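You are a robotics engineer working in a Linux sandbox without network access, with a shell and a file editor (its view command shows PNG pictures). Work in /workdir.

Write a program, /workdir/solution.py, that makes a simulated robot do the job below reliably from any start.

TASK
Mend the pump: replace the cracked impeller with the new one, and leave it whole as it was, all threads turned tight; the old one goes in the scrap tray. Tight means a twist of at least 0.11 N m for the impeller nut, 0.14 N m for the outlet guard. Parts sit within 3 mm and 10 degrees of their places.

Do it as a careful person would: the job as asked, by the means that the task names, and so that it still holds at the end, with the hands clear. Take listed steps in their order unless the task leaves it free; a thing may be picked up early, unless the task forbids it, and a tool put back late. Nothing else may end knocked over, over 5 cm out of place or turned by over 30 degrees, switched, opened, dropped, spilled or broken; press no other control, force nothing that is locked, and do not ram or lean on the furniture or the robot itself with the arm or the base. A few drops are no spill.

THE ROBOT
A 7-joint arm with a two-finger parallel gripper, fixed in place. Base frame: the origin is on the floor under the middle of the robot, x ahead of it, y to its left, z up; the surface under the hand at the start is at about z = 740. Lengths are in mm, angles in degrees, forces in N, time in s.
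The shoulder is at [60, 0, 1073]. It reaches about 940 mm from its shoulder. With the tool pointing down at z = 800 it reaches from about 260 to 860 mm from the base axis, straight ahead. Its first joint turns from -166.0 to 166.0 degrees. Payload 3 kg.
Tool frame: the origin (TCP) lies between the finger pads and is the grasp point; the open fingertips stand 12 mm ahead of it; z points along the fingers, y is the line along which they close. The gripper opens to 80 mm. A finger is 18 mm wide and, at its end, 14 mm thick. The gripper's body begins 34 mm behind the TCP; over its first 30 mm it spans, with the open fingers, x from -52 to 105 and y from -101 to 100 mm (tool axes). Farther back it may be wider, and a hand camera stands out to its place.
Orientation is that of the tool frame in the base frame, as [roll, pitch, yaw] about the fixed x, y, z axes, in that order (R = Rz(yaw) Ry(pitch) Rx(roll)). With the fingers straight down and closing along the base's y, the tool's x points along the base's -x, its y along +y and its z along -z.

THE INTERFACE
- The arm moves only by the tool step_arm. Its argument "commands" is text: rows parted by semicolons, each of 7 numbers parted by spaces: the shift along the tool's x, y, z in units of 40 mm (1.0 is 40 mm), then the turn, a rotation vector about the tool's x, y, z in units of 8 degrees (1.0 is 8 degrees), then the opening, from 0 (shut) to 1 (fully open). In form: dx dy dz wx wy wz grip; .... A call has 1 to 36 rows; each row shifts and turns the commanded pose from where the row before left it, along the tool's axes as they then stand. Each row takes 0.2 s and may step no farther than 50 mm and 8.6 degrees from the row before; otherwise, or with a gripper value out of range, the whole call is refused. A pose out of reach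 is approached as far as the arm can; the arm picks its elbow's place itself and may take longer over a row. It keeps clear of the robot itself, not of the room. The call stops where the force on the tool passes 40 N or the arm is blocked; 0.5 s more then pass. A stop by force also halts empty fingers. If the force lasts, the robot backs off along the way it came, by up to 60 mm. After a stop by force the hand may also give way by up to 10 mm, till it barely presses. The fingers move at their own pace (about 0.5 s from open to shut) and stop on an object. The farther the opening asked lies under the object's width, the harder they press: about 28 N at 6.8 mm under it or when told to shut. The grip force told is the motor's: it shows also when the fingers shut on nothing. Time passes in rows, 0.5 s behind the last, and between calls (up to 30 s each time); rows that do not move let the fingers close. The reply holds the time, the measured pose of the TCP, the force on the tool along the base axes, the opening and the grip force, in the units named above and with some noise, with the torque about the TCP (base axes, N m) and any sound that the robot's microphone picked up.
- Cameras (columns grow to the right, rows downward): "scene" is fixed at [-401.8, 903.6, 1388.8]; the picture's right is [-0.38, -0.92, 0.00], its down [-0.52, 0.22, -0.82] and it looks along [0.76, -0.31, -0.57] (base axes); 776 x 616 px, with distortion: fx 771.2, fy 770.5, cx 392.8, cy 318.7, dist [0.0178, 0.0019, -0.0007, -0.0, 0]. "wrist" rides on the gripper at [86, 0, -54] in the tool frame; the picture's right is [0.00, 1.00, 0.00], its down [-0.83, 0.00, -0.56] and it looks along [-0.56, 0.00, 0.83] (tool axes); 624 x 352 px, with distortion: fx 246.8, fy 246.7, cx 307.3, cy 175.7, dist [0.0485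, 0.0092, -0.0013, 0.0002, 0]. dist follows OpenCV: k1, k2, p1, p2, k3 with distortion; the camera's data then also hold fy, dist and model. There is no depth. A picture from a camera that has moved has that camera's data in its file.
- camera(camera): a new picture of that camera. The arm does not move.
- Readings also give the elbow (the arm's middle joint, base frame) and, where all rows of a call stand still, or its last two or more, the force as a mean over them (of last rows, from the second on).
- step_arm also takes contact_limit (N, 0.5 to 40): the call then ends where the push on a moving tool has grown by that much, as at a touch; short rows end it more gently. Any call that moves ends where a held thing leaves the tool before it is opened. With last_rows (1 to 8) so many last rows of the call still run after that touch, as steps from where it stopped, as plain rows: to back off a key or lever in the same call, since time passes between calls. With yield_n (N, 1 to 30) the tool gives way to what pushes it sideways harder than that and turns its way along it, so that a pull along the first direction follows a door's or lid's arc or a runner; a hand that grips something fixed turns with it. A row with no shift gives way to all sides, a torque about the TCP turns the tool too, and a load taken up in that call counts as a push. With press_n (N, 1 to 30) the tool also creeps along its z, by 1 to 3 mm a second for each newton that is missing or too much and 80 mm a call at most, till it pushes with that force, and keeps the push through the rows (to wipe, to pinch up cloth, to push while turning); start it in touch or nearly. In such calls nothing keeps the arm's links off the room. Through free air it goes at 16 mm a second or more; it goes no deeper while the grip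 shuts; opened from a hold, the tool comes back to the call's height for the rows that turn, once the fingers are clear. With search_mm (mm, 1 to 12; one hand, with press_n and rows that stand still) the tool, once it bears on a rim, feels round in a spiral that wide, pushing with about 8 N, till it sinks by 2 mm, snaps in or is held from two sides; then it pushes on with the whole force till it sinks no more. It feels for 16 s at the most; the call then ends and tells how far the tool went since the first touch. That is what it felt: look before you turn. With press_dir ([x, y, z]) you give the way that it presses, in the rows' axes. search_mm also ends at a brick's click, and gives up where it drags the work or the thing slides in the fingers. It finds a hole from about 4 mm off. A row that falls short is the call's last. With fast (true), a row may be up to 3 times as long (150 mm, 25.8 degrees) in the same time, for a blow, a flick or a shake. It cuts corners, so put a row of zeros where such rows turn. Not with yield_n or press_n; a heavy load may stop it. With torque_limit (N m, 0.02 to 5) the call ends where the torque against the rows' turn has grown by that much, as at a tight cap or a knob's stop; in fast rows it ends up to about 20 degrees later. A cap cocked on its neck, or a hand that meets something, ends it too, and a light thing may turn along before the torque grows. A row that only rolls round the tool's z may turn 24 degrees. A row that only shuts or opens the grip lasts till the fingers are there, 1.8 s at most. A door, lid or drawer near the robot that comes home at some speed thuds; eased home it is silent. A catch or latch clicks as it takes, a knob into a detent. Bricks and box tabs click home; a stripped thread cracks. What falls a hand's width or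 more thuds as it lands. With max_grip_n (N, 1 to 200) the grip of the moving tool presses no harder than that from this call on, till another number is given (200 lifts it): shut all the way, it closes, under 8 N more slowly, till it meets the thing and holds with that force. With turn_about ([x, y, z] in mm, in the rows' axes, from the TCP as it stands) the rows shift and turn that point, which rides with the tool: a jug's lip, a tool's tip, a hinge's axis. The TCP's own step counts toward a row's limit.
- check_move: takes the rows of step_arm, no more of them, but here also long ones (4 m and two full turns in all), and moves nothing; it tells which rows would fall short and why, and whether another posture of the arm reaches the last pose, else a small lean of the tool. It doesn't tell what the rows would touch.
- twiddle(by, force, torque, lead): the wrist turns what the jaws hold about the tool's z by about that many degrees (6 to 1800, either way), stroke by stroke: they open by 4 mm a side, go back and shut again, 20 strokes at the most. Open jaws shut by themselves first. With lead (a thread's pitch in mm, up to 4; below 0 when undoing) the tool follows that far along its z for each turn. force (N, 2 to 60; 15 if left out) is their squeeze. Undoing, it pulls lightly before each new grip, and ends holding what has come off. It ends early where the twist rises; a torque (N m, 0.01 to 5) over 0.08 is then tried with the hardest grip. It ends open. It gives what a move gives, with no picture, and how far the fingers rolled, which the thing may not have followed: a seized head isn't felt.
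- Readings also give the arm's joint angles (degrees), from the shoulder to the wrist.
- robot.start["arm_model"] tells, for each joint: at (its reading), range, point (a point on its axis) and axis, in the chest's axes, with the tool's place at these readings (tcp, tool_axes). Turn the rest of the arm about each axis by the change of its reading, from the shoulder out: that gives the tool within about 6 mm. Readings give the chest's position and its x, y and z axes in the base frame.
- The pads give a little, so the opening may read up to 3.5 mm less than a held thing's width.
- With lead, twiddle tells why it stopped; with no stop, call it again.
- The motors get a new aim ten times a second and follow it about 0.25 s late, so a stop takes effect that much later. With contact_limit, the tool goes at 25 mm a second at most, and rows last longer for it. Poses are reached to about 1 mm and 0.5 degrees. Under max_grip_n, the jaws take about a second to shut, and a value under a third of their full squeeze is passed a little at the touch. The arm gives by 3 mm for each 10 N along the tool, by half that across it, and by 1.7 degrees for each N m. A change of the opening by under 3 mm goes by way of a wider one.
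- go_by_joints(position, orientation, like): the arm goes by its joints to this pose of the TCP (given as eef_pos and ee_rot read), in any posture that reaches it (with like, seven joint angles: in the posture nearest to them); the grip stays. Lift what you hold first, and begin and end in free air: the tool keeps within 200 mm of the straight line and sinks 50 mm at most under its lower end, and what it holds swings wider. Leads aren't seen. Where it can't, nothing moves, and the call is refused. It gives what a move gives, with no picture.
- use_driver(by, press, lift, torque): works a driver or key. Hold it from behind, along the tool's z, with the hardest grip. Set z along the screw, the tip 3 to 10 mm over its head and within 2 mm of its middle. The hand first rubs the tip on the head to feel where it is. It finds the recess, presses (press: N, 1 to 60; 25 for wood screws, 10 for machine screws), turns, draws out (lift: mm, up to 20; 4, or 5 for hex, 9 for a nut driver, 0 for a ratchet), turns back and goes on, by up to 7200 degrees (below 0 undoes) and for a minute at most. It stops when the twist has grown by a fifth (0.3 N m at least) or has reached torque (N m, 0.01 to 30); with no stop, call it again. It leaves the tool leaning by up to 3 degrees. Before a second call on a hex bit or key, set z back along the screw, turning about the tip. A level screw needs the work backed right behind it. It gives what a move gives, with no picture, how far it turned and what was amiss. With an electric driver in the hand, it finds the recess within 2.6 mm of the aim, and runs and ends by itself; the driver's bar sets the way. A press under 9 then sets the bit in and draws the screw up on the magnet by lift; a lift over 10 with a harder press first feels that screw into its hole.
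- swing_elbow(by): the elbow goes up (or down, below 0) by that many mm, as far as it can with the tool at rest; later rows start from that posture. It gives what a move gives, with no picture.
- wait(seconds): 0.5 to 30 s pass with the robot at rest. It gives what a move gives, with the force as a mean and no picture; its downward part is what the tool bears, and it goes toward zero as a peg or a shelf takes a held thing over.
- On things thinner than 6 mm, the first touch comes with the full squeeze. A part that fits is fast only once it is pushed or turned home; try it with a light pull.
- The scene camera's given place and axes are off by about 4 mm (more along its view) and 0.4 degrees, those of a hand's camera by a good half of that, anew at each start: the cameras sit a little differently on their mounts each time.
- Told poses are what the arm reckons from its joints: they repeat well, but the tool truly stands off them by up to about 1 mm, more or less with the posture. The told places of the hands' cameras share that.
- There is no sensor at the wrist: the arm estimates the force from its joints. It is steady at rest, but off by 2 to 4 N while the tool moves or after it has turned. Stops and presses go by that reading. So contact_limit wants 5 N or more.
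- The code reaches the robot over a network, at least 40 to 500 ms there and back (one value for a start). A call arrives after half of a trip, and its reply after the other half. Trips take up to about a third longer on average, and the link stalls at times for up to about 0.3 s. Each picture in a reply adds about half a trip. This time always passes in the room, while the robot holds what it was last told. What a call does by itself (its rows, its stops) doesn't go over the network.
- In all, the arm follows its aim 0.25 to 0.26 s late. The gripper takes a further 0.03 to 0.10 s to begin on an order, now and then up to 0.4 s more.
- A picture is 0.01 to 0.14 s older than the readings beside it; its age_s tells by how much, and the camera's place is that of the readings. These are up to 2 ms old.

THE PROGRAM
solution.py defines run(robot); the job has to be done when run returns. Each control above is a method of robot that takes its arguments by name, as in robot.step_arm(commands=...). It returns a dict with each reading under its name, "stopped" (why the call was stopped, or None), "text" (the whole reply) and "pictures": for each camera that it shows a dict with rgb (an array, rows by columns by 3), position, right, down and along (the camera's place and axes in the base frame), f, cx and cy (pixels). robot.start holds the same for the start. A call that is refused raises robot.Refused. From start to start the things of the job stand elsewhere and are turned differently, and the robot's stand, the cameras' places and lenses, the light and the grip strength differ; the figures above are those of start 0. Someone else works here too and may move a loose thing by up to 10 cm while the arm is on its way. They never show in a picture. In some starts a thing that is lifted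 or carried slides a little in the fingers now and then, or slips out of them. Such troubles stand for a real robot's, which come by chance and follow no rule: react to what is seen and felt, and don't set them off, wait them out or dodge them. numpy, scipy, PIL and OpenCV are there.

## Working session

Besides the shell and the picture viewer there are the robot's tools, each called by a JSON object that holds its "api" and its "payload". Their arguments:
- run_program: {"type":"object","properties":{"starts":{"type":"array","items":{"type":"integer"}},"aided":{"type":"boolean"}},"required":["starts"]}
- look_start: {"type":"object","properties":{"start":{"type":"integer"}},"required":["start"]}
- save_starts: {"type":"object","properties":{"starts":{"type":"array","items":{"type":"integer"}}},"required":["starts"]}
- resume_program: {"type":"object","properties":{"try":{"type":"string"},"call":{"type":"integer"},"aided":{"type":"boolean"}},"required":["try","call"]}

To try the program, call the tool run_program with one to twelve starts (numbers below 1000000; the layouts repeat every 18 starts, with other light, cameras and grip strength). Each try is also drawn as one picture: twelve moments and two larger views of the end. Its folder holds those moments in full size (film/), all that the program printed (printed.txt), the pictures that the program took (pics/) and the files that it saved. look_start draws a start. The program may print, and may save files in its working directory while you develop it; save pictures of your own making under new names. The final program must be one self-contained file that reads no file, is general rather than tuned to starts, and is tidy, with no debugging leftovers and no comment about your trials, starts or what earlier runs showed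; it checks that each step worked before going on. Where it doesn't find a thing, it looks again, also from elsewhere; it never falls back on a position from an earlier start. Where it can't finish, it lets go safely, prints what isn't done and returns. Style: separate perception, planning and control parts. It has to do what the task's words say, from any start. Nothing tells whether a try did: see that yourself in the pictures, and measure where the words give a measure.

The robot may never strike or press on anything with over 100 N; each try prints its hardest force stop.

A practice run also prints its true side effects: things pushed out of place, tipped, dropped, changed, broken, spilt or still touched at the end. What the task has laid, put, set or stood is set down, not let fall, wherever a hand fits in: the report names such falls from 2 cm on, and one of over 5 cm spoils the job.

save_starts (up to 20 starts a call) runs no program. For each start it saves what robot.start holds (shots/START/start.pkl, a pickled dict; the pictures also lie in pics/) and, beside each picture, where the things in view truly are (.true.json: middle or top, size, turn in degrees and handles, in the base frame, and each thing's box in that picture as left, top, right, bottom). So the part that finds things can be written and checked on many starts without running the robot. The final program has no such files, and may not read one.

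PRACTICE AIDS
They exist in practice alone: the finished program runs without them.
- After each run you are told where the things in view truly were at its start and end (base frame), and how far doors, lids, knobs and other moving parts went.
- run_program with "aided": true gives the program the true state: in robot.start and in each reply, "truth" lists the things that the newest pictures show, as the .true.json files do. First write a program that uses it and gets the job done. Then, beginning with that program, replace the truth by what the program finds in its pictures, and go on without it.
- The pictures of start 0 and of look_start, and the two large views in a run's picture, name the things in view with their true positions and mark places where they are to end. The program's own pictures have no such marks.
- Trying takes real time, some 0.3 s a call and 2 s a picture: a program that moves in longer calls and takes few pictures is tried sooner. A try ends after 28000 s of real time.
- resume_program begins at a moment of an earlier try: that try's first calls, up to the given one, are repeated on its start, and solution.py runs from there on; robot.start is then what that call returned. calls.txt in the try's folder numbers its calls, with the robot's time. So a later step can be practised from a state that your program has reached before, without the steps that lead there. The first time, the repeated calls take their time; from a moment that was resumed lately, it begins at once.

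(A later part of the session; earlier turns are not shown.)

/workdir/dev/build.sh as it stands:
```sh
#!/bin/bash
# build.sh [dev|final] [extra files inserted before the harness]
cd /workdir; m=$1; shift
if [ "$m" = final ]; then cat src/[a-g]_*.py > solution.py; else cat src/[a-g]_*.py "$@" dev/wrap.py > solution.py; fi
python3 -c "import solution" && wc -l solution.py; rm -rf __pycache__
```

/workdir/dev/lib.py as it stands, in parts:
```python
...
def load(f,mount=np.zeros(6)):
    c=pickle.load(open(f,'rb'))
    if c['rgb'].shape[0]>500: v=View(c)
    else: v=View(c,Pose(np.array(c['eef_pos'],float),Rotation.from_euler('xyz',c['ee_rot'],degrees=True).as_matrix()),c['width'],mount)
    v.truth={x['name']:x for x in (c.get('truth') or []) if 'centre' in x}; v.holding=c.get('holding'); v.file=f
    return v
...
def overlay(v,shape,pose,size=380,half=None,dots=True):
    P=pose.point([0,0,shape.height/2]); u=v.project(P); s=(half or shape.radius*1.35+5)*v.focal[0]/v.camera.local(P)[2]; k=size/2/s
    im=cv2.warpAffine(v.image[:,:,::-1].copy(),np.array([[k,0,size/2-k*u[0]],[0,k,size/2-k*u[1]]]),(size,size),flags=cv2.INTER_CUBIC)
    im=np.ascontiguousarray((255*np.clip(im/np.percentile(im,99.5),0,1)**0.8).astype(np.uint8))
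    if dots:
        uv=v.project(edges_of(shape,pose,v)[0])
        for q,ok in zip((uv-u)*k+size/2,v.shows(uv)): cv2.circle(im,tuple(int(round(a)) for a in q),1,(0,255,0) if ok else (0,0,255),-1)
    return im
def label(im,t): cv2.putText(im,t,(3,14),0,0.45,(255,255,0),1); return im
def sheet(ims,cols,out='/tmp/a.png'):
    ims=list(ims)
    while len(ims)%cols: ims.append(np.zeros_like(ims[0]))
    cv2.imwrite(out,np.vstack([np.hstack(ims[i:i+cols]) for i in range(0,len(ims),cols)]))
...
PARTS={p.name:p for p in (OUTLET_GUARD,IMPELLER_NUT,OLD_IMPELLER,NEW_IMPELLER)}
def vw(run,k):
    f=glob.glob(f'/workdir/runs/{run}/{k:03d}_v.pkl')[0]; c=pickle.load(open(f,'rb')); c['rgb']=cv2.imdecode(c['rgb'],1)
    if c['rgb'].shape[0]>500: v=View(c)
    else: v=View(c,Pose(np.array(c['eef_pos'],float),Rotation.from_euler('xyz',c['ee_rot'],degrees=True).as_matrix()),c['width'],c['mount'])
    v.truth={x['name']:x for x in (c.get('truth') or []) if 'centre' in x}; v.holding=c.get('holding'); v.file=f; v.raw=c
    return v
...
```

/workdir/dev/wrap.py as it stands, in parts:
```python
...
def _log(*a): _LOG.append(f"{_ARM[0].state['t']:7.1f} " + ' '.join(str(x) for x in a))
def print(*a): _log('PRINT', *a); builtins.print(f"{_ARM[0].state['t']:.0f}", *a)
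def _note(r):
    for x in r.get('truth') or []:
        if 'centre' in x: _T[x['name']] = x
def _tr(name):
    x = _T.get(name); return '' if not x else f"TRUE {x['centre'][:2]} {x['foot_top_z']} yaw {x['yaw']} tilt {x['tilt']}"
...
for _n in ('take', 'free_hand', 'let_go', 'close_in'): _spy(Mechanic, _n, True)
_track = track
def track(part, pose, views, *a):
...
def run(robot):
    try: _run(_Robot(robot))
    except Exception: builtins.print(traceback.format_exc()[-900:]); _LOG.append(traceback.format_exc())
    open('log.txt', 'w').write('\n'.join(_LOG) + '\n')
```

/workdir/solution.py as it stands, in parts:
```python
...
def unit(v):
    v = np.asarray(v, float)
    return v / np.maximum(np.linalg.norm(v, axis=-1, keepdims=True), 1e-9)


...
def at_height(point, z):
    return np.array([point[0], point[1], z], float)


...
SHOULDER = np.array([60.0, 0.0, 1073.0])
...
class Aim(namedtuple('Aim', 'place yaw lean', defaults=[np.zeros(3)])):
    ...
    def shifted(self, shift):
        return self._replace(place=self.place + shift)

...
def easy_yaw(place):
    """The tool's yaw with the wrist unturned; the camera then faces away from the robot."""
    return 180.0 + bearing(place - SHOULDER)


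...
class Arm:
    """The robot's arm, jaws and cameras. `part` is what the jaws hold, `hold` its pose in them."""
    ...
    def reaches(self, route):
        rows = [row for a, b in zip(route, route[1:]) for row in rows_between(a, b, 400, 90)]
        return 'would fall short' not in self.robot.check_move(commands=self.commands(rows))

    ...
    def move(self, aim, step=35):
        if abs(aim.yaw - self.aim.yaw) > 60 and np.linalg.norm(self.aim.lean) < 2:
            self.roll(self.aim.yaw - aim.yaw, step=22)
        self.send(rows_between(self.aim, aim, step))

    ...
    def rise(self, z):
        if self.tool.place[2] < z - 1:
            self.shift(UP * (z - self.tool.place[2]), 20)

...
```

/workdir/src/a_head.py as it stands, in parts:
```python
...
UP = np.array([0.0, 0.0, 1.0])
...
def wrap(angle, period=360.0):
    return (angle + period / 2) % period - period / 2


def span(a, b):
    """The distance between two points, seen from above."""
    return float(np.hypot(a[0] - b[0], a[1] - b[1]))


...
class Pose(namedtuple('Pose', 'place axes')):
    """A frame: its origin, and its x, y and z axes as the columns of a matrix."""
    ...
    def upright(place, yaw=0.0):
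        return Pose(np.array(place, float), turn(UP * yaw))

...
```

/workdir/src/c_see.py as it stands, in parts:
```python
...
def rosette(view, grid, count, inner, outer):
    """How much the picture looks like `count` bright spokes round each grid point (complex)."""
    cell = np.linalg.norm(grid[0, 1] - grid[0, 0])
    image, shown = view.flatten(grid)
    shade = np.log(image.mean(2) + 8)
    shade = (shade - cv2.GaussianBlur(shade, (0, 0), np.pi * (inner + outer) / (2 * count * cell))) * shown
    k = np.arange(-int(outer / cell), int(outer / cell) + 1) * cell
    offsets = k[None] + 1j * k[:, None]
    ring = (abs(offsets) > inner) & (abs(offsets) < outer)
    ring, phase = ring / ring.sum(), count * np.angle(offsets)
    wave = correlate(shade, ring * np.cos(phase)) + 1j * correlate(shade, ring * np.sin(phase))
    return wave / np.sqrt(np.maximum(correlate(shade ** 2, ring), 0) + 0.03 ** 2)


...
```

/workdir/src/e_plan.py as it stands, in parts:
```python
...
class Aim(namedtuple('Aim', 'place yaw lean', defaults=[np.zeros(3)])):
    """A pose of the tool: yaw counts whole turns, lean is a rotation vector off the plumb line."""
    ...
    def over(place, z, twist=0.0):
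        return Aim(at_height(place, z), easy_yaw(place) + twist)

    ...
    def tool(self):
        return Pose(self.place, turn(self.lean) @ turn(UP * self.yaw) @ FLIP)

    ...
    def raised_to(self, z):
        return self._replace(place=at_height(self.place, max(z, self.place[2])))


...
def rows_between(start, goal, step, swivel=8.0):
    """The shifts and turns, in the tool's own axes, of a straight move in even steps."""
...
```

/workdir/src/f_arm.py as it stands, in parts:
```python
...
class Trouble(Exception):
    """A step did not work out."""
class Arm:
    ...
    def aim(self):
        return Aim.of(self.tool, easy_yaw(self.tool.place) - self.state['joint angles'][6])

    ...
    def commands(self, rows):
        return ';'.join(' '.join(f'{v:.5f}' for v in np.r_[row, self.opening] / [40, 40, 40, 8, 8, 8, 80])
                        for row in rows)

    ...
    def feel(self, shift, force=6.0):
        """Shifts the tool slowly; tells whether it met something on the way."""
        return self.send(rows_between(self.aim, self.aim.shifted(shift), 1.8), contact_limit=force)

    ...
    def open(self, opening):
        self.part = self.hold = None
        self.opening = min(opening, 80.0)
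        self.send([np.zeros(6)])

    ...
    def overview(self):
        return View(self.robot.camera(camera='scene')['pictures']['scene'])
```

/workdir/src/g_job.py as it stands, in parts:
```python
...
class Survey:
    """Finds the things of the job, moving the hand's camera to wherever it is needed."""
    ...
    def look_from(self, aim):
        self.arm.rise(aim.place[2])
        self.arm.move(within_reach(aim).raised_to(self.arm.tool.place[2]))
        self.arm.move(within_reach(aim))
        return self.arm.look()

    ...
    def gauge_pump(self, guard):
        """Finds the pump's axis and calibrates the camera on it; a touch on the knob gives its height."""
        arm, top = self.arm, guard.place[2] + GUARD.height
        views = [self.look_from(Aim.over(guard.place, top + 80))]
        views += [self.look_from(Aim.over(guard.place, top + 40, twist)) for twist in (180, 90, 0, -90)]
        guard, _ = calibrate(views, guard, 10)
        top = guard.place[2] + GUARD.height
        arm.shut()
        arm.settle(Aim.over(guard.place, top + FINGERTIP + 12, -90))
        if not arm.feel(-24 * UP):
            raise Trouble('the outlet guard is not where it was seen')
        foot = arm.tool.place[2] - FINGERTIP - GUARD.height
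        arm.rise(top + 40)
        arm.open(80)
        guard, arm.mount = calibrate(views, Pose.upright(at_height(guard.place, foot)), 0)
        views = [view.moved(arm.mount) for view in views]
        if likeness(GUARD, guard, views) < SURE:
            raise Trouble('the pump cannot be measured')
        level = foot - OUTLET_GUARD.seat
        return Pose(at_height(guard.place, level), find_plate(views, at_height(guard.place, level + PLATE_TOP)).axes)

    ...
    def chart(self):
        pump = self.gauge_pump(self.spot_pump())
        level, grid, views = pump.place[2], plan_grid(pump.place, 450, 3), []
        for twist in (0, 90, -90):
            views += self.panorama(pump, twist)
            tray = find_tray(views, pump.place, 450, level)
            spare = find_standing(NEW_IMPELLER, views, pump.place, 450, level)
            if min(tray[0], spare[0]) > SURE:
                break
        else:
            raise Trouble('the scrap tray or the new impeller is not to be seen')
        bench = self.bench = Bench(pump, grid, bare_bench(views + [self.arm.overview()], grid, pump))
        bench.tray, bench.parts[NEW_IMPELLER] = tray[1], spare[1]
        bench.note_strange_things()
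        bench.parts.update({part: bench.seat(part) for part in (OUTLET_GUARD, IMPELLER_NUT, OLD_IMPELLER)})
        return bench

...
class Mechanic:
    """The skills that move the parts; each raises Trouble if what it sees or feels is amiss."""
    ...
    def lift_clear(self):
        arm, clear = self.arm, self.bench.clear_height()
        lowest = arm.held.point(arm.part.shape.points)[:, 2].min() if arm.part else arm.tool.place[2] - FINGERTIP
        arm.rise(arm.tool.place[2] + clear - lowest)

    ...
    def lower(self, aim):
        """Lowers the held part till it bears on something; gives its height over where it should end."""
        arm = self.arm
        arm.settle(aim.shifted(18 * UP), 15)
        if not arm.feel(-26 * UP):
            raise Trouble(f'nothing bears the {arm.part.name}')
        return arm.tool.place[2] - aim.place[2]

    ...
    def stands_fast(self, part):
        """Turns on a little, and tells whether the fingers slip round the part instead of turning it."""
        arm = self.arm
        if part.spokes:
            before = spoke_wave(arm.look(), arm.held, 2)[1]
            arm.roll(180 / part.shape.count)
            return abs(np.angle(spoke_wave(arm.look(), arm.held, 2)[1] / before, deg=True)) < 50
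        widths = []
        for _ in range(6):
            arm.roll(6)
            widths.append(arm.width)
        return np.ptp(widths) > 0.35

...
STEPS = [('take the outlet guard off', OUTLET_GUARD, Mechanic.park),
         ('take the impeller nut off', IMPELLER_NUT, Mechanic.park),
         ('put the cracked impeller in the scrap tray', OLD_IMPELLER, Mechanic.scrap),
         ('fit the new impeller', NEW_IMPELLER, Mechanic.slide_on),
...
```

View /tmp/a.png

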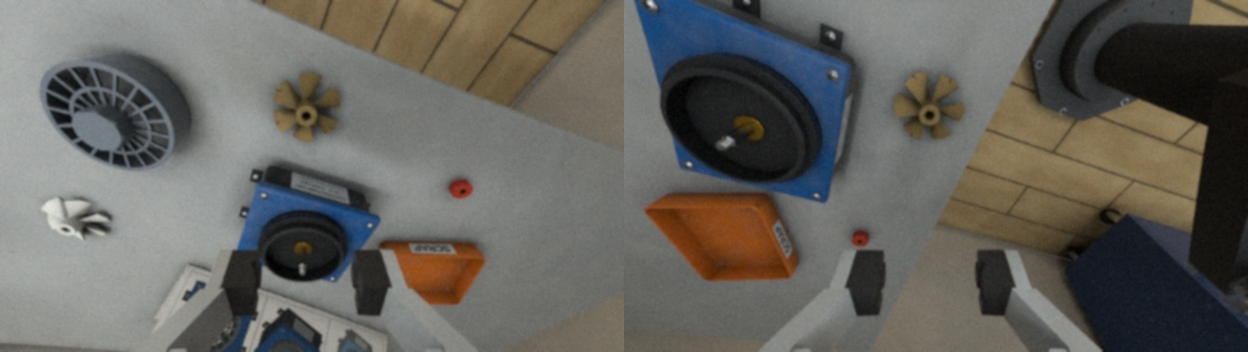

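```bash
cd /workdir; python3 - <<'E'
s=open('src/c_see.py').read()
s=s.replace("shade = np.log(image.mean(2) + 8)","shade = np.log(image[..., 2] + 8)").replace("`count` bright spokes round each grid point (complex)","`count` spokes round each grid point (complex), in blue")
open('src/c_see.py','w').write(s)
s=open('src/g_job.py').read()
s=s.replace("if not arm.feel(-26 * UP):","if not arm.feel(-40 * UP):")
s=s.replace("return np.ptp(widths) > 0.35","self.widths = widths\n        return np.ptp(widths) > 0.55")
open('src/g_job.py','w').write(s)
s=open('dev/wrap.py').read()
s=s.replace("_track = track","""_sf = Mechanic.stands_fast
def _sf2(s, part):
    r = _sf(s, part)
    if not part.spokes: _log('widths', getattr(s, 'widths', ''), s.arm.state['finger_force'])
    return r
Mechanic.stands_fast = _sf2
_track = track""")
open('dev/wrap.py','w').write(s)
E
cat > dev/drop.py <<'E'


# ---- practice only: let parts fall on their way, to exercise the recovery ----
DROPS = {'outlet guard': 2, 'impeller nut': 2, 'cracked impeller': 2, 'new impeller': 3}
ATTEMPTS = 9
_rng = [None]; _left = {}
_travel = Mechanic.travel
def _drop_travel(self, aim):
    arm = self.arm
    if _rng[0] is None: _rng[0] = np.random.default_rng(int(abs(arm.robot.start['eef_pos'][0]) * 10) + SEED)
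    if arm.part and _left.get('n', 0) > 0 and span(aim.place, arm.tool.place) > 60 and arm.hold.tilt > 176:
        _left['n'] -= 1
        self.lift_clear(); a = arm.aim; goal = aim.raised_to(a.place[2])._replace(yaw=a.yaw, lean=a.lean)
        rows = rows_between(a, goal, 30); k = int(_rng[0].integers(0, len(rows)))
        part, hold = arm.part, arm.hold
        first = arm.commands(rows[:k] or [np.zeros(6)]); arm.opening = 80.0
        arm.state = arm.robot.step_arm(commands=first + ';' + arm.commands(rows[k:k + 2]))
        arm.state = arm.robot.step_arm(commands=arm.commands([np.zeros(6)] * 4)); arm.state['width'] = 0.0
        arm.overview(); _log('DROP', part.name, 'from pump', round(span(a.place + (goal.place - a.place) * min(k + 1, len(rows)) / len(rows), self.bench.pump.place)), _tr(part.name))
        raise Trouble('dropped on purpose')
    return _travel(self, aim)
Mechanic.travel = _drop_travel
_shift_part = Mechanic.shift_part
def _sp(self, part, deliver):
    _left['n'] = DROPS.get(part.name, 0); return _shift_part(self, part, deliver)
Mechanic.shift_part = _sp
SEED = 0
E
python3 - <<'E'
s=open('/workdir/dev/wrap.py').read()
s=s.replace("""def print(*a): _log('PRINT', *a); builtins.print(f"{_ARM[0].state['t']:.0f}", *a)""","""def print(*a):
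    _log('PRINT', *a)
    if 'on purpose' not in a[0]: builtins.print(f"{_ARM[0].state['t']:.0f}", a[0].replace('; trying again', '')[:70])""")
open('/workdir/dev/wrap.py','w').write(s)
E
cat > dev/quit.py <<'E'
_locate = Survey.locate
class _Quit(Exception): pass
def _leads(self, part, last):
    yield last
    for tw in (0, 90, 180): self.look_from(Aim.over(np.array(_T[part.name]['centre']), max(_T[part.name]['foot_top_z'][1] + 40, 865), tw))
    _log('UNFOUND', part.name, f'#{_N[0]-1}', _tr(part.name)); raise _Quit
Survey.leads = _leads
E
sed -i "s/    except Exception: builtins.print(traceback.format_exc()\[-900:\])/    except Exception as e: builtins.print(traceback.format_exc()[-900:] if type(e).__name__ != '_Quit' else 'quit')/" dev/wrap.py
dev/build.sh dev dev/drop.py dev/quit.py
```

```text
1338 solution.py
```

{"api": "run_program", "payload": {"starts": [0,1,2,3,5,6,7,9,10,11,12,17], "aided": true}}

```text
start 0: the program ran to its end; ended at 134 s after 105 calls; force stops 0; side effects: pump guard on the floor; picture: runs/028_start0/film.png
truly, at the start (base frame, mm): new impeller middle [458.0, 517.0, 752.0], turned -13.0 degrees; impeller nut middle [290.0, 643.0, 839.0], turned -45.0 degrees; outlet guard middle [290.0, 643.0, 840.0], turned -45.0 degrees; cracked impeller middle [290.0, 643.0, 819.0], turned -45.0 degrees; scrap tray top [159.0, 834.0, 744.0], turned -44.0 degrees; blue plug middle [493.0, 272.0, 747.0], turned 17.0 degrees; green plug middle [526.0, 304.0, 747.0], turned 17.0 degrees; red plug middle [558.0, 337.0, 747.0], turned 17.0 degrees; yellow plug middle [591.0, 369.0, 747.0], turned 17.0 degrees
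truly, at the end (base frame, mm): new impeller middle [458.0, 517.0, 752.0], turned -13.0 degrees; impeller nut middle [290.0, 643.0, 839.0], turned -45.0 degrees; cracked impeller middle [290.0, 643.0, 819.0], turned -45.0 degrees; scrap tray top [159.0, 834.0, 744.0], turned -44.0 degrees; yellow plug middle [591.0, 369.0, 747.0], turned 17.0 degrees; red plug middle [558.0, 337.0, 747.0], turned 17.0 degrees; green plug middle [526.0, 304.0, 747.0], turned 17.0 degrees; blue plug middle [493.0, 272.0, 747.0], turned 17.0 degrees; pump unit leaflet middle [487.0, 783.0, 873.0], turned -51.0 degrees
quit

start 1: the program ran to its end; ended at 152 s after 104 calls; force stops 0; side effects: none; picture: runs/028_start1/film.png
truly, at the start (base frame, mm): new impeller middle [277.0, 501.0, 752.0], turned -128.0 degrees; impeller nut middle [290.0, 643.0, 839.0], turned -45.0 degrees; outlet guard middle [290.0, 643.0, 840.0], turned -45.0 degrees; cracked impeller middle [290.0, 643.0, 819.0], turned -45.0 degrees; scrap tray top [102.0, 764.0, 744.0], turned -54.0 degrees; blue plug middle [493.0, 272.0, 747.0], turned 17.0 degrees
truly, at the end (base frame, mm): new impeller middle [277.0, 501.0, 752.0], turned -128.0 degrees; impeller nut middle [290.0, 643.0, 839.0], turned -45.0 degrees; outlet guard middle [441.0, 346.0, 770.0], turned -97.0 degrees; cracked impeller middle [290.0, 643.0, 819.0], turned -45.0 degrees; scrap tray top [102.0, 764.0, 744.0], turned -54.0 degrees; blue plug middle [493.0, 272.0, 747.0], turned 17.0 degrees; green plug middle [526.0, 304.0, 747.0], turned 17.0 degrees; red plug middle [558.0, 337.0, 747.0], turned 17.0 degrees; yellow plug middle [591.0, 369.0, 747.0], turned 17.0 degrees
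quit

start 2: the program ran to its end; ended at 707 s after 514 calls; force stops 0; side effects: pump impeller old was dropped, not set down; picture: runs/028_start2/film.png
truly, at the start (base frame, mm): new impeller middle [522.0, 410.0, 752.0], turned 89.0 degrees; impeller nut middle [431.0, 573.0, 839.0], turned -45.0 degrees; outlet guard middle [431.0, 573.0, 840.0], turned -45.0 degrees; cracked impeller middle [431.0, 573.0, 819.0], turned -45.0 degrees; scrap tray top [205.0, 668.0, 744.0], turned -27.0 degrees; scrap tray middle [205.0, 668.0, 755.0], turned -27.0 degrees
truly, at the end (base frame, mm): new impeller middle [522.0, 410.0, 752.0], turned 89.0 degrees; impeller nut middle [380.0, 437.0, 747.0], turned 42.0 degrees; outlet guard middle [660.0, 400.0, 770.0], turned 150.0 degrees; cracked impeller middle [297.0, 614.0, 752.0], turned -158.0 degrees; scrap tray top [204.0, 668.0, 744.0], turned -27.0 degrees; scrap tray middle [204.0, 668.0, 755.0], turned -27.0 degrees; pump unit leaflet middle [672.0, 699.0, 873.0], turned -45.0 degrees
465 the jaws missed the cracked impeller
504 the jaws missed the cracked impeller
536 the jaws missed the cracked impeller
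571 the jaws missed the cracked impeller
603 the jaws missed the cracked impeller
638 the jaws missed the cracked impeller
668 the jaws missed the cracked impeller
702 the jaws missed the cracked impeller
706 Stopped: too much trouble with the cracked impeller. Not done: put the

start 3: the program ran to its end; ended at 940 s after 682 calls; force stops 0; side effects: none; picture: runs/028_start3/film.png
truly, at the start (base frame, mm): new impeller middle [586.0, 529.0, 752.0], turned -29.0 degrees; impeller nut middle [431.0, 573.0, 839.0], turned -45.0 degrees; outlet guard middle [431.0, 573.0, 840.0], turned -45.0 degrees; cracked impeller middle [431.0, 573.0, 819.0], turned -45.0 degrees; scrap tray top [239.0, 629.0, 744.0], turned -35.0 degrees; scrap tray middle [239.0, 629.0, 755.0], turned -35.0 degrees
truly, at the end (base frame, mm): new impeller middle [552.0, 460.0, 752.0], turned -6.0 degrees; impeller nut middle [664.0, 392.0, 747.0], turned 71.0 degrees; outlet guard middle [518.0, 374.0, 770.0], turned 150.0 degrees; cracked impeller middle [240.0, 628.0, 756.0], turned -90.0 degrees; scrap tray top [239.0, 629.0, 744.0], turned -35.0 degrees; yellow plug middle [732.0, 298.0, 747.0], turned 17.0 degrees; red plug middle [700.0, 266.0, 747.0], turned 17.0 degrees; green plug middle [667.0, 233.0, 747.0], turned 17.0 degrees; blue plug middle [635.0, 201.0, 747.0], turned 17.0 degrees; scrap tray middle [239.0, 629.0, 755.0], turned -35.0 degrees; pump unit leaflet middle [558.0, 840.0, 873.0], turned -53.0 degrees
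459 the impeller nut slipped out of the fingers
692 the jaws missed the new impeller
729 the jaws missed the new impeller
761 the jaws missed the new impeller
798 the jaws missed the new impeller
834 the jaws missed the new impeller
867 the jaws missed the new impeller
903 the jaws missed the new impeller
935 the jaws missed the new impeller
940 Stopped: too much trouble with the new impeller. Not done: fit the new

start 5: the program ran to its end; ended at 578 s after 373 calls; force stops 0; side effects: none; picture: runs/028_start5/film.png
truly, at the start (base frame, mm): new impeller middle [550.0, 592.0, 752.0], turned -37.0 degrees; impeller nut middle [360.0, 714.0, 839.0], turned -45.0 degrees; outlet guard middle [360.0, 714.0, 840.0], turned -45.0 degrees; cracked impeller middle [360.0, 714.0, 819.0], turned -45.0 degrees; scrap tray top [180.0, 797.0, 744.0], turned -33.0 degrees; blue plug middle [564.0, 342.0, 747.0], turned 17.0 degrees; green plug middle [596.0, 375.0, 747.0], turned 17.0 degrees; red plug middle [629.0, 407.0, 747.0], turned 17.0 degrees; yellow plug middle [661.0, 440.0, 747.0], turned 17.0 degrees
truly, at the end (base frame, mm): new impeller middle [550.0, 592.0, 752.0], turned -37.0 degrees; impeller nut middle [282.0, 598.0, 747.0], turned 174.0 degrees; outlet guard middle [418.0, 506.0, 770.0], turned 170.0 degrees; cracked impeller middle [276.0, 764.0, 768.0], turned -66.0 degrees; scrap tray top [180.0, 797.0, 744.0], turned -33.0 degrees; scrap tray middle [180.0, 797.0, 755.0], turned -33.0 degrees; pump unit leaflet middle [505.0, 988.0, 873.0], turned -33.0 degrees
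102 the outlet guard slipped out of the fingers
quit

start 6: the program ran to its end; ended at 128 s after 102 calls; force stops 0; side effects: none; picture: runs/028_start6/film.png
truly, at the start (base frame, mm): new impeller middle [610.0, 364.0, 752.0], turned 107.0 degrees; impeller nut middle [396.0, 537.0, 839.0], turned -45.0 degrees; outlet guard middle [396.0, 537.0, 840.0], turned -45.0 degrees; cracked impeller middle [396.0, 537.0, 819.0], turned -45.0 degrees; scrap tray top [222.0, 676.0, 744.0], turned -21.0 degrees; blue plug middle [599.0, 166.0, 747.0], turned 17.0 degrees; green plug middle [632.0, 198.0, 747.0], turned 17.0 degrees; red plug middle [664.0, 231.0, 747.0], turned 17.0 degrees
truly, at the end (base frame, mm): new impeller middle [610.0, 364.0, 752.0], turned 107.0 degrees; impeller nut middle [396.0, 537.0, 839.0], turned -45.0 degrees; outlet guard middle [497.0, 278.0, 770.0], turned -168.0 degrees; cracked impeller middle [396.0, 537.0, 819.0], turned -45.0 degrees; scrap tray top [222.0, 676.0, 744.0], turned -21.0 degrees; blue plug middle [599.0, 166.0, 747.0], turned 17.0 degrees; green plug middle [632.0, 198.0, 747.0], turned 17.0 degrees; red plug middle [664.0, 231.0, 747.0], turned 17.0 degrees; yellow plug middle [697.0, 263.0, 747.0], turned 17.0 degrees
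quit

start 7: the program ran to its end; ended at 154 s after 114 calls; force stops 0; side effects: none; picture: runs/028_start7/film.png
truly, at the start (base frame, mm): new impeller middle [391.0, 386.0, 752.0], turned 7.0 degrees; impeller nut middle [290.0, 502.0, 839.0], turned -45.0 degrees; outlet guard middle [290.0, 502.0, 840.0], turned -45.0 degrees; cracked impeller middle [290.0, 502.0, 819.0], turned -45.0 degrees; scrap tray top [111.0, 578.0, 744.0], turned -56.0 degrees; red plug middle [558.0, 195.0, 747.0], turned 17.0 degrees; yellow plug middle [591.0, 228.0, 747.0], turned 17.0 degrees; green plug middle [526.0, 163.0, 747.0], turned 17.0 degrees; blue plug middle [493.0, 130.0, 747.0], turned 17.0 degrees; pump unit leaflet middle [522.0, 649.0, 873.0], turned -50.0 degrees
truly, at the end (base frame, mm): new impeller middle [391.0, 386.0, 752.0], turned 7.0 degrees; impeller nut middle [290.0, 502.0, 839.0], turned -45.0 degrees; outlet guard middle [272.0, 472.0, 842.0], turned 161.0 degrees; cracked impeller middle [290.0, 502.0, 819.0], turned -45.0 degrees; scrap tray top [111.0, 578.0, 744.0], turned -56.0 degrees; scrap tray middle [111.0, 578.0, 755.0], turned -56.0 degrees; pump unit leaflet middle [522.0, 649.0, 873.0], turned -50.0 degrees; red plug middle [558.0, 195.0, 747.0], turned 17.0 degrees; green plug middle [526.0, 163.0, 747.0], turned 17.0 degrees; yellow plug middle [591.0, 228.0, 747.0], turned 17.0 degrees; blue plug middle [493.0, 130.0, 747.0], turned 17.0 degrees
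quit

start 9: the program ran to its end; ended at 139 s after 102 calls; force stops 0; side effects: none; picture: runs/028_start9/film.png
truly, at the start (base frame, mm): new impeller middle [586.0, 527.0, 752.0], turned -128.0 degrees; impeller nut middle [467.0, 608.0, 839.0], turned -45.0 degrees; outlet guard middle [467.0, 608.0, 840.0], turned -45.0 degrees; cracked impeller middle [467.0, 608.0, 819.0], turned -45.0 degrees; scrap tray top [271.0, 784.0, 744.0], turned -41.0 degrees
truly, at the end (base frame, mm): new impeller middle [586.0, 527.0, 752.0], turned -128.0 degrees; impeller nut middle [467.0, 608.0, 839.0], turned -45.0 degrees; outlet guard middle [487.0, 370.0, 790.0], turned -29.0 degrees; cracked impeller middle [467.0, 608.0, 819.0], turned -45.0 degrees; scrap tray top [271.0, 784.0, 744.0], turned -41.0 degrees; blue plug middle [670.0, 236.0, 747.0], turned 17.0 degrees
quit

start 10: the program ran to its end; ended at 131 s after 107 calls; force stops 0; side effects: none; picture: runs/028_start10/film.png
truly, at the start (base frame, mm): new impeller middle [521.0, 385.0, 752.0], turned -47.0 degrees; impeller nut middle [361.0, 502.0, 839.0], turned -45.0 degrees; outlet guard middle [361.0, 502.0, 840.0], turned -45.0 degrees; cracked impeller middle [361.0, 502.0, 819.0], turned -45.0 degrees; scrap tray top [170.0, 686.0, 744.0], turned -11.0 degrees; blue plug middle [564.0, 130.0, 747.0], turned 17.0 degrees; green plug middle [596.0, 163.0, 747.0], turned 17.0 degrees; red plug middle [629.0, 195.0, 747.0], turned 17.0 degrees; yellow plug middle [661.0, 228.0, 747.0], turned 17.0 degrees
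truly, at the end (base frame, mm): new impeller middle [521.0, 385.0, 752.0], turned -47.0 degrees; impeller nut middle [361.0, 502.0, 839.0], turned -45.0 degrees; outlet guard middle [392.0, 299.0, 770.0], turned -71.0 degrees; cracked impeller middle [361.0, 502.0, 819.0], turned -45.0 degrees; blue plug middle [564.0, 130.0, 747.0], turned 17.0 degrees; pump unit leaflet middle [572.0, 694.0, 873.0], turned -48.0 degrees
quit

start 11: the program ran to its end; ended at 149 s after 106 calls; force stops 0; side effects: none; picture: runs/028_start11/film.png
truly, at the start (base frame, mm): new impeller middle [498.0, 230.0, 752.0], turned -19.0 degrees; impeller nut middle [325.0, 467.0, 839.0], turned -45.0 degrees; outlet guard middle [325.0, 467.0, 840.0], turned -45.0 degrees; cracked impeller middle [325.0, 467.0, 819.0], turned -45.0 degrees; scrap tray top [103.0, 574.0, 744.0], turned -59.0 degrees; pump unit leaflet middle [495.0, 621.0, 873.0], turned -35.0 degrees; green plug middle [561.0, 127.0, 747.0], turned 17.0 degrees; blue plug middle [529.0, 95.0, 747.0], turned 17.0 degrees; red plug middle [594.0, 160.0, 747.0], turned 17.0 degrees; yellow plug middle [626.0, 192.0, 747.0], turned 17.0 degrees
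truly, at the end (base frame, mm): new impeller middle [518.0, 195.0, 752.0], turned 14.0 degrees; impeller nut middle [325.0, 467.0, 839.0], turned -45.0 degrees; outlet guard middle [471.0, 267.0, 770.0], turned -158.0 degrees; cracked impeller middle [325.0, 467.0, 819.0], turned -45.0 degrees; scrap tray top [103.0, 574.0, 744.0], turned -59.0 degrees; red plug middle [594.0, 160.0, 747.0], turned 17.0 degrees; green plug middle [561.0, 127.0, 747.0], turned 17.0 degrees; yellow plug middle [626.0, 192.0, 747.0], turned 17.0 degrees; blue plug middle [529.0, 95.0, 747.0], turned 17.0 degrees; pump unit leaflet middle [495.0, 621.0, 873.0], turned -35.0 degrees
quit

start 12: the program ran to its end; ended at 128 s after 108 calls; force stops 0; side effects: none; picture: runs/028_start12/film.png
truly, at the start (base frame, mm): new impeller middle [474.0, 498.0, 752.0], turned 5.0 degrees; impeller nut middle [325.0, 608.0, 839.0], turned -45.0 degrees; outlet guard middle [325.0, 608.0, 840.0], turned -45.0 degrees; cracked impeller middle [325.0, 608.0, 819.0], turned -45.0 degrees; scrap tray top [211.0, 765.0, 744.0], turned -51.0 degrees
truly, at the end (base frame, mm): new impeller middle [474.0, 498.0, 752.0], turned 5.0 degrees; impeller nut middle [325.0, 608.0, 839.0], turned -45.0 degrees; outlet guard middle [343.0, 578.0, 842.0], turned 167.0 degrees; cracked impeller middle [325.0, 608.0, 819.0], turned -45.0 degrees; scrap tray middle [211.0, 765.0, 755.0], turned -51.0 degrees; pump unit leaflet middle [523.0, 832.0, 873.0], turned -50.0 degrees; red plug middle [594.0, 301.0, 747.0], turned 17.0 degrees; yellow plug middle [626.0, 334.0, 747.0], turned 17.0 degrees; green plug middle [561.0, 269.0, 747.0], turned 17.0 degrees; blue plug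 middle [529.0, 236.0, 747.0], turned 17.0 degrees
quit

start 17: the program ran to its end; ended at 131 s after 106 calls; force stops 0; side effects: none; picture: runs/028_start17/film.png
truly, at the start (base frame, mm): new impeller middle [633.0, 529.0, 752.0], turned 158.0 degrees; impeller nut middle [360.0, 644.0, 839.0], turned -45.0 degrees; outlet guard middle [360.0, 644.0, 840.0], turned -45.0 degrees; cracked impeller middle [360.0, 644.0, 819.0], turned -45.0 degrees; scrap tray top [246.0, 827.0, 744.0], turned -25.0 degrees
truly, at the end (base frame, mm): new impeller middle [633.0, 529.0, 752.0], turned 158.0 degrees; impeller nut middle [360.0, 644.0, 839.0], turned -45.0 degrees; outlet guard middle [512.0, 427.0, 770.0], turned -68.0 degrees; cracked impeller middle [360.0, 644.0, 819.0], turned -45.0 degrees; scrap tray top [246.0, 827.0, 744.0], turned -25.0 degrees; red plug middle [629.0, 337.0, 747.0], turned 17.0 degrees; green plug middle [596.0, 304.0, 747.0], turned 17.0 degrees; yellow plug middle [661.0, 369.0, 747.0], turned 17.0 degrees; blue plug middle [564.0, 272.0, 747.0], turned 17.0 degrees
quit
```

```bash
cd /workdir; for s in 0 1 2 3 5 6 7 9 10 11 12 17; do echo "== $s"; grep -E 'DROP|UNFOUND' runs/028_start$s/log.txt | cut -c9-150 | sed 's/from pump//; s/TRUE//; s/\.0//g'; done; grep -B1 -A12 'slipped' runs/027_start2[0-2]/log.txt | grep -E 'slipped|locate|measure' | cut -c10-190 | sed 's/log.txt//; s/\.0//g'
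```

```text
== 0
DROP outlet guard  108  [512, 469] [-7, 75] yaw 174 tilt 168
UNFOUND outlet guard #21  [511, 461] [0, 60] yaw -146 tilt 180
t['n'] = DROPS.get(part.name, 0); return _shift_part(self, part, deliver)
('UNFOUND', part.name, f'#{_N[0]-1}', _tr(part.name)); raise _Quit
== 1
DROP outlet guard  81  [441, 346] [740, 800] yaw -97 tilt 180
UNFOUND outlet guard #21  [441, 346] [740, 800] yaw -97 tilt 180
t['n'] = DROPS.get(part.name, 0); return _shift_part(self, part, deliver)
('UNFOUND', part.name, f'#{_N[0]-1}', _tr(part.name)); raise _Quit
== 2
DROP outlet guard  230  [608, 439] [740, 801] yaw 155 tilt 0
DROP outlet guard  265  [639, 414] [740, 800] yaw 155 tilt 0
DROP impeller nut  145  [386, 452] [740, 754] yaw 41 tilt 0
DROP cracked impeller  108  [297, 614] [740, 765] yaw -158 tilt 180
== 3
DROP outlet guard  163  [492, 438] [740, 800] yaw 155 tilt 0
DROP outlet guard  193  [507, 401] [740, 800] yaw 154 tilt 0
DROP impeller nut  88  [482, 531] [798, 812] yaw 42 tilt 0
DROP impeller nut  265  [627, 417] [740, 754] yaw 42 tilt 0
DROP cracked impeller  200  [257, 624] [744, 769] yaw -45 tilt 0
DROP new impeller  0  [552, 460] [740, 765] yaw -6 tilt 180
== 5
DROP outlet guard  215  [394, 546] [740, 800] yaw 151 tilt 0
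DROP impeller nut  29  [374, 574] [740, 754] yaw 84 tilt 0
DROP cracked impeller  141  [276, 764] [733, 803] yaw -66 tilt 31
UNFOUND cracked impeller #49  [276, 764] [733, 803] yaw -66 tilt 31
t['n'] = DROPS.get(part.name, 0); return _shift_part(self, part, deliver)
('UNFOUND', part.name, f'#{_N[0]-1}', _tr(part.name)); raise _Quit
== 6
DROP outlet guard  54  [496, 279] [739, 803] yaw -168 tilt 178
UNFOUND outlet guard #21  [497, 278] [740, 800] yaw -168 tilt 180
t['n'] = DROPS.get(part.name, 0); return _shift_part(self, part, deliver)
('UNFOUND', part.name, f'#{_N[0]-1}', _tr(part.name)); raise _Quit
== 7
DROP outlet guard  29  [272, 472] [793, 891] yaw 161 tilt 20
UNFOUND outlet guard #21  [272, 472] [793, 891] yaw 161 tilt 20
t['n'] = DROPS.get(part.name, 0); return _shift_part(self, part, deliver)
('UNFOUND', part.name, f'#{_N[0]-1}', _tr(part.name)); raise _Quit
== 9
DROP outlet guard  135  [487, 370] [734, 847] yaw -29 tilt 90
UNFOUND outlet guard #21  [487, 370] [734, 847] yaw -29 tilt 90
t['n'] = DROPS.get(part.name, 0); return _shift_part(self, part, deliver)
('UNFOUND', part.name, f'#{_N[0]-1}', _tr(part.name)); raise _Quit
== 10
DROP outlet guard  108  [392, 299] [740, 800] yaw -71 tilt 180
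UNFOUND outlet guard #21  [392, 299] [740, 800] yaw -71 tilt 180
t['n'] = DROPS.get(part.name, 0); return _shift_part(self, part, deliver)
('UNFOUND', part.name, f'#{_N[0]-1}', _tr(part.name)); raise _Quit
== 11
DROP outlet guard  59  [471, 267] [740, 800] yaw -158 tilt 180
UNFOUND outlet guard #21  [471, 267] [740, 800] yaw -158 tilt 180
t['n'] = DROPS.get(part.name, 0); return _shift_part(self, part, deliver)
('UNFOUND', part.name, f'#{_N[0]-1}', _tr(part.name)); raise _Quit
== 12
DROP outlet guard  59  [343, 578] [791, 893] yaw 167 tilt 18
UNFOUND outlet guard #21  [343, 578] [791, 893] yaw 167 tilt 18
t['n'] = DROPS.get(part.name, 0); return _shift_part(self, part, deliver)
('UNFOUND', part.name, f'#{_N[0]-1}', _tr(part.name)); raise _Quit
== 17
DROP outlet guard  135  [512, 427] [740, 800] yaw -68 tilt 180
UNFOUND outlet guard #21  [512, 427] [740, 800] yaw -68 tilt 180
t['n'] = DROPS.get(part.name, 0); return _shift_part(self, part, deliver)
('UNFOUND', part.name, f'#{_N[0]-1}', _tr(part.name)); raise _Quit
start20/:  437.9 PRINT the impeller nut slipped out of the fingers; trying again
start20/-  449.7 locate impeller nut <[380.3 442.9 739.6] tilt 0 yaw 0> #36 10.2s w40 z940.1 TRUE [381, 442] [740, 754] yaw 31 tilt 0
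start21/:  252.1 PRINT the impeller nut slipped out of the fingers; trying again
start21/-  260.9 locate impeller nut <[523.4 501.8 739.8] tilt 0 yaw 0> #17 8.1s w40.2 z939.6 TRUE [523, 503] [740, 754] yaw 95 tilt 0
start21/:  476.2 PRINT the impeller nut slipped out of the fingers; trying again
start21/-  486.6 locate impeller nut <[658.7 396.7 742.8] tilt 0 yaw -0> #46 7.4s w40.2 z939.6 TRUE [659, 398] [740, 754] yaw 176 tilt 0
start22/:  318.4 PRINT the cracked impeller slipped out of the fingers; trying again
start22/-  327.6 locate cracked impeller <[ 33.8 707.8 744.5] tilt 0 yaw 17> #21 7.4s w37 z940.2 TRUE [34, 708] [744, 769] yaw -42 tilt 0
start22/:  737.9 PRINT the outlet guard slipped out of the fingers; trying again
start22/-  754.3 locate outlet guard <[461.7 634.4 740.2] tilt 0 yaw 18> #49 13.9s w52.4 z940.1 TRUE [462, 635] [740, 800] yaw 159 tilt 0
```

```bash
cd /workdir; cat > dev/x_hand.py <<'E'


def run(robot):
    arm = Arm(robot); arm.state = robot.swing_elbow(by=300)
    P = np.array([467., 466., 0]); out = unit(at_height(P - SHOULDER, 0))
    for twist, leans in ((0, (20, 30, 40, 50, 60)), (180, (35, 45, 55, 65, 75))):
        arm.move(Aim.over(P, 950, 0)); arm.move(Aim.over(P, 950, twist))
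        for lean in leans:
            a = Aim(at_height(P, 850), easy_yaw(P) + twist, np.cross(out, UP) * lean)
            ok = arm.reaches([arm.aim, a, a.shifted(-90 * UP)])
            arm.move(a); arm.feel(-110 * UP, 6); t = arm.tool
            s, c = np.sin(np.radians(lean)), np.cos(np.radians(lean))
            print(twist, lean, ok, 'h', round(t.place[2] - 740, 1), 'box', round((105 if twist == 0 else 52) * s - 34 * c, 1), np.round(arm.state['joint angles']), arm.state['wrist_torque'], arm.state['ft_force'])
            arm.rise(850)
        arm.move(Aim.over(P, 950, twist))
E
cat src/[a-g]_*.py dev/x_hand.py > solution.py
```

```text
(no output)
```

{"api": "run_program", "payload": {"starts": [1], "aided": true}}

```text
start 1: the program ran to its end; ended at 173 s after 58 calls; force stops 1, the hardest at 40 N; side effects: none; picture: runs/029_start1/film.png
truly, at the start (base frame, mm): new impeller middle [277.0, 501.0, 752.0], turned -128.0 degrees; impeller nut middle [290.0, 643.0, 839.0], turned -45.0 degrees; outlet guard middle [290.0, 643.0, 840.0], turned -45.0 degrees; cracked impeller middle [290.0, 643.0, 819.0], turned -45.0 degrees; scrap tray top [102.0, 764.0, 744.0], turned -54.0 degrees; blue plug middle [493.0, 272.0, 747.0], turned 17.0 degrees
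truly, at the end (base frame, mm): new impeller middle [277.0, 501.0, 752.0], turned -128.0 degrees; outlet guard middle [290.0, 643.0, 840.0], turned -45.0 degrees; cracked impeller middle [290.0, 643.0, 819.0], turned -45.0 degrees; scrap tray top [102.0, 764.0, 744.0], turned -54.0 degrees; yellow plug middle [591.0, 369.0, 747.0], turned 17.0 degrees; red plug middle [558.0, 337.0, 747.0], turned 17.0 degrees; green plug middle [526.0, 304.0, 747.0], turned 17.0 degrees; blue plug middle [493.0, 272.0, 747.0], turned 17.0 degrees; pump unit leaflet middle [473.0, 805.0, 873.0], turned -47.0 degrees
0 20 True h 15.3 box 4.0 [ 49.  41.  -0. 121.   0.  -2.   0.] [0.14, 0.2, 0.06] [-1.3, -1.6, 3.4]
0 30 True h 15.8 box 23.1 [ 49.  43.   0. 125.   0. -18.  -0.] [0.22, -0.17, 0.04] [0.7, -1.3, -2.5]
0 40 True h 23.8 box 41.4 [ 49.  46.   0. 126.   1. -31.  -1.] [-0.04, 0.08, 0.08] [0.1, -0.5, 2.4]
0 50 False h 35.6 box 58.6 [ 48.  45.   2. 127.   1. -33.  -2.] [-0.26, -0.2, -0.19] [-0.8, 1.9, -0.3]
0 60 False h 34.4 box 73.9 [ 49.  45.  -1. 126.  -0. -33.   0.] [0.18, 0.04, 0.1] [-0.1, -1.0, 0.2]
180 35 True h 15.7 box 2.0 [  60.   46.  -16.  124.  -23.  -26. -153.] [-0.1, -0.11, -0.12] [0.2, 1.8, -1.1]
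180 45 False h 51.0 box 12.7 [  51.   43.   -2.  128.   -2.  -33. -177.] [-0.08, -0.11, -0.11] [-2.7, -0.3, -1.7]
180 55 False h 58.0 box 23.1 [  49.   42.   -1.  128.   -1.  -33. -178.] [-0.03, -0.04, -0.1] [-0.4, 1.4, -1.6]
180 65 False h 38.5 box 32.8 [  48.   45.    1.  126.    0.  -32. -181.] [0.02, 0.02, -0.1] [-0.4, 0.2, 0.7]
180 75 False h 37.1 box 41.4 [  47.   45.    2.  125.    2.  -33. -182.] [0.08, -0.21, 0.03] [-0.3, -0.7, -2.2]
```

```bash
cd /workdir; python3 -c "
import pickle
m=pickle.load(open('shots/1/start.pkl','rb'))['arm_model']
print([j['range'] for j in m['joints']] if 'joints' in m else m)"; cat > dev/x_hand.py <<'E'


def run(robot):
    arm = Arm(robot); arm.state = robot.swing_elbow(by=300)
    P = np.array([403., 431., 0]); out = unit([-1., 1., 0])
    for yaw, leans in ((315, (36, 44, 52, 60)), (135, (44, 52, 60, 68))):
        arm.move(Aim.over(P, 950, 0)); arm.move(Aim(at_height(P, 950), yaw))
        for lean in leans:
            a = Aim(at_height(P, 840), yaw, np.cross(out, UP) * lean)
            ok = arm.reaches([arm.aim, a, a.shifted(-90 * UP)])
            if not ok: print(yaw, lean, 'short'); continue
            arm.move(a); arm.feel(-100 * UP, 6); t = arm.tool
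            s, c = np.sin(np.radians(lean)), np.cos(np.radians(lean))
            print(yaw, lean, 'x up' if t.axes[2, 0] > 0 else 'x down', 'h', round(t.place[2] - 740, 1), 'box', round((105 if t.axes[2, 0] < 0 else 52) * s - 34 * c, 1), np.round(arm.state['joint angles']), np.round(arm.state['elbow']))
            arm.rise(840)
        arm.move(Aim(at_height(P, 950), yaw))
E
cat src/[a-g]_*.py dev/x_hand.py > solution.py
```

```text
{'at': [54.54, -19.78, 1.22, 128.56, 0.46, 71.17, 55.63], 'range': [[-164.0, 164.0], [-99.0, 99.0], [-164.0, 164.0], [6.0, 174.0], [-164.0, 164.0], [-33.0, 179.0], [-209.0, 119.0]], 'point': [[60.0, 0.0, 0.0], [60.0, 0.0, 0.0], [-2.1, -87.1, 297.3], [41.5, -22.9, 325.3], [261.7, 299.2, 279.8], [261.7, 299.2, 279.8], [311.5, 371.8, 172.9]], 'axis': [[0.0, 0.0, 1.0], [-0.8145, 0.5802, 0.0], [-0.1964, -0.2757, 0.941], [-0.826, 0.5637, -0.0072], [0.5356, 0.7807, -0.3219], [-0.8245, 0.5658, 0.0003], [0.0002, 0.0009, -1.0]], 'slides': [False, False, False, False, False, False, False], 'tcp': [311.6, 371.9, 72.9], 'tool_axes': [[-1.0, 0.0016, -0.0002], [0.0016, 1.0, 0.0009], [0.0002, 0.0009, -1.0]]}
```

{"api": "run_program", "payload": {"starts": [1], "aided": true}}

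```text
start 1: the program ran to its end; ended at 121 s after 48 calls; force stops 0; side effects: none; picture: runs/030_start1/film.png
truly, at the start (base frame, mm): new impeller middle [277.0, 501.0, 752.0], turned -128.0 degrees; impeller nut middle [290.0, 643.0, 839.0], turned -45.0 degrees; outlet guard middle [290.0, 643.0, 840.0], turned -45.0 degrees; cracked impeller middle [290.0, 643.0, 819.0], turned -45.0 degrees; scrap tray top [102.0, 764.0, 744.0], turned -54.0 degrees; blue plug middle [493.0, 272.0, 747.0], turned 17.0 degrees
truly, at the end (base frame, mm): new impeller middle [277.0, 501.0, 752.0], turned -128.0 degrees; outlet guard middle [290.0, 643.0, 840.0], turned -45.0 degrees; cracked impeller middle [290.0, 643.0, 819.0], turned -45.0 degrees; scrap tray top [102.0, 764.0, 744.0], turned -54.0 degrees; green plug middle [526.0, 304.0, 747.0], turned 17.0 degrees; red plug middle [558.0, 337.0, 747.0], turned 17.0 degrees; blue plug middle [493.0, 272.0, 747.0], turned 17.0 degrees; yellow plug middle [591.0, 369.0, 747.0], turned 17.0 degrees; pump unit leaflet middle [473.0, 805.0, 873.0], turned -47.0 degrees
315 36 x down h 16.9 box 34.2 [  29.   38.   16.  119.   48.   36. -135.] [ 273.  144. 1274.]
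315 44 x down h 30.3 box 48.5 [  25.   38.   18.  119.   52.   42. -140.] [ 281.  131. 1275.]
315 52 x down h 45.1 box 61.8 [  20.   39.   20.  117.   54.   51. -143.] [ 294.  115. 1270.]
315 60 x down h 59.9 box 73.9 [  16.   40.   22.  116.   56.   57. -146.] [ 304.  100. 1266.]
135 44 x up h 15.2 box 11.7 [ 34.  39.   9. 117.  59.  47.  36.] [ 271.  156. 1267.]
135 52 x up h 15.1 box 20.0 [ 29.  42.  10. 114.  61.  54.  32.] [ 289.  146. 1254.]
135 60 x up h 23.3 box 28.0 [ 26.  44.  12. 113.  63.  60.  29.] [ 303.  134. 1246.]
135 68 x up h 31.3 box 35.5 [ 22.  46.  13. 110.  63.  68.  28.] [ 316.  123. 1234.]
```

```bash
cd /workdir; grep -E 'find_part|track|grip ' runs/028_start2/log.txt | tail -4 | cut -c1-170; grep -E 'find_part' runs/028_start3/log.txt | tail -1 | cut -c1-170; cat > /tmp/m.py <<'E'
import sys; sys.path.insert(0,'/workdir/dev')
from lib import *
ims=[]
def last(run):
    return int([l for l in open(f'/workdir/runs/{run}/log.txt') if 'find_part' in l][-1].split('#')[1].split()[0])
for run,name,ks in (('028_start1','outlet guard',(15,16)),('028_start7','outlet guard',(15,16)),('028_start9','outlet guard',(15,18)),('028_start5','cracked impeller',(43,44)),('028_start2','cracked impeller',None),('028_start3','new impeller',None)):
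    for k in ks or (last(run),last(run)+1):
        v=vw(run,k); t=v.truth.get(name)
        if t: sh=PARTS[name].shape; ims.append(label(overlay(v,sh,Pose.upright(np.array(t['centre'])-UP*sh.height/2),250,half=sh.radius*1.7,dots=False),f'{run} {k} {t["tilt"]}'))
sheet(ims,4)
E
python3 /tmp/m.py
```

```text
  660.4 track cracked impeller (0.56 <[296.9 613.3 753.2] tilt 0 yaw 22>) #66 TRUE [297.0, 614.0] [740.0, 765.0] yaw -158.0 tilt 180
  679.5 find_part cracked impeller (0.60 <[297.5 613.2 753.3] tilt 0 yaw 22>) #68 1.7s w18.0 z940.9 TRUE [297.0, 614.0] [740.0, 765.0] yaw -158.0 tilt 180
  690.7 track cracked impeller (0.58 <[297.  613.  753.3] tilt 0 yaw 22>) #69 TRUE [297.0, 614.0] [740.0, 765.0] yaw -158.0 tilt 180
  695.9 track cracked impeller (0.58 <[297.  613.4 753.3] tilt 0 yaw 22>) #70 TRUE [297.0, 614.0] [740.0, 765.0] yaw -158.0 tilt 180
  913.9 find_part new impeller (0.64 <[552.8 460.1 752.6] tilt 1 yaw 53>) #95 1.7s w18.0 z940.2 TRUE [552.0, 460.0] [740.0, 765.0] yaw -6.0 tilt 180/workdir/dev/lib.py:15: RuntimeWarning: invalid value encountered in divide
  im=np.ascontiguousarray((255*np.clip(im/np.percentile(im,99.5),0,1)**0.8).astype(np.uint8))
/workdir/dev/lib.py:15: RuntimeWarning: invalid value encountered in cast
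  im=np.ascontiguousarray((255*np.clip(im/np.percentile(im,99.5),0,1)**0.8).astype(np.uint8))
```

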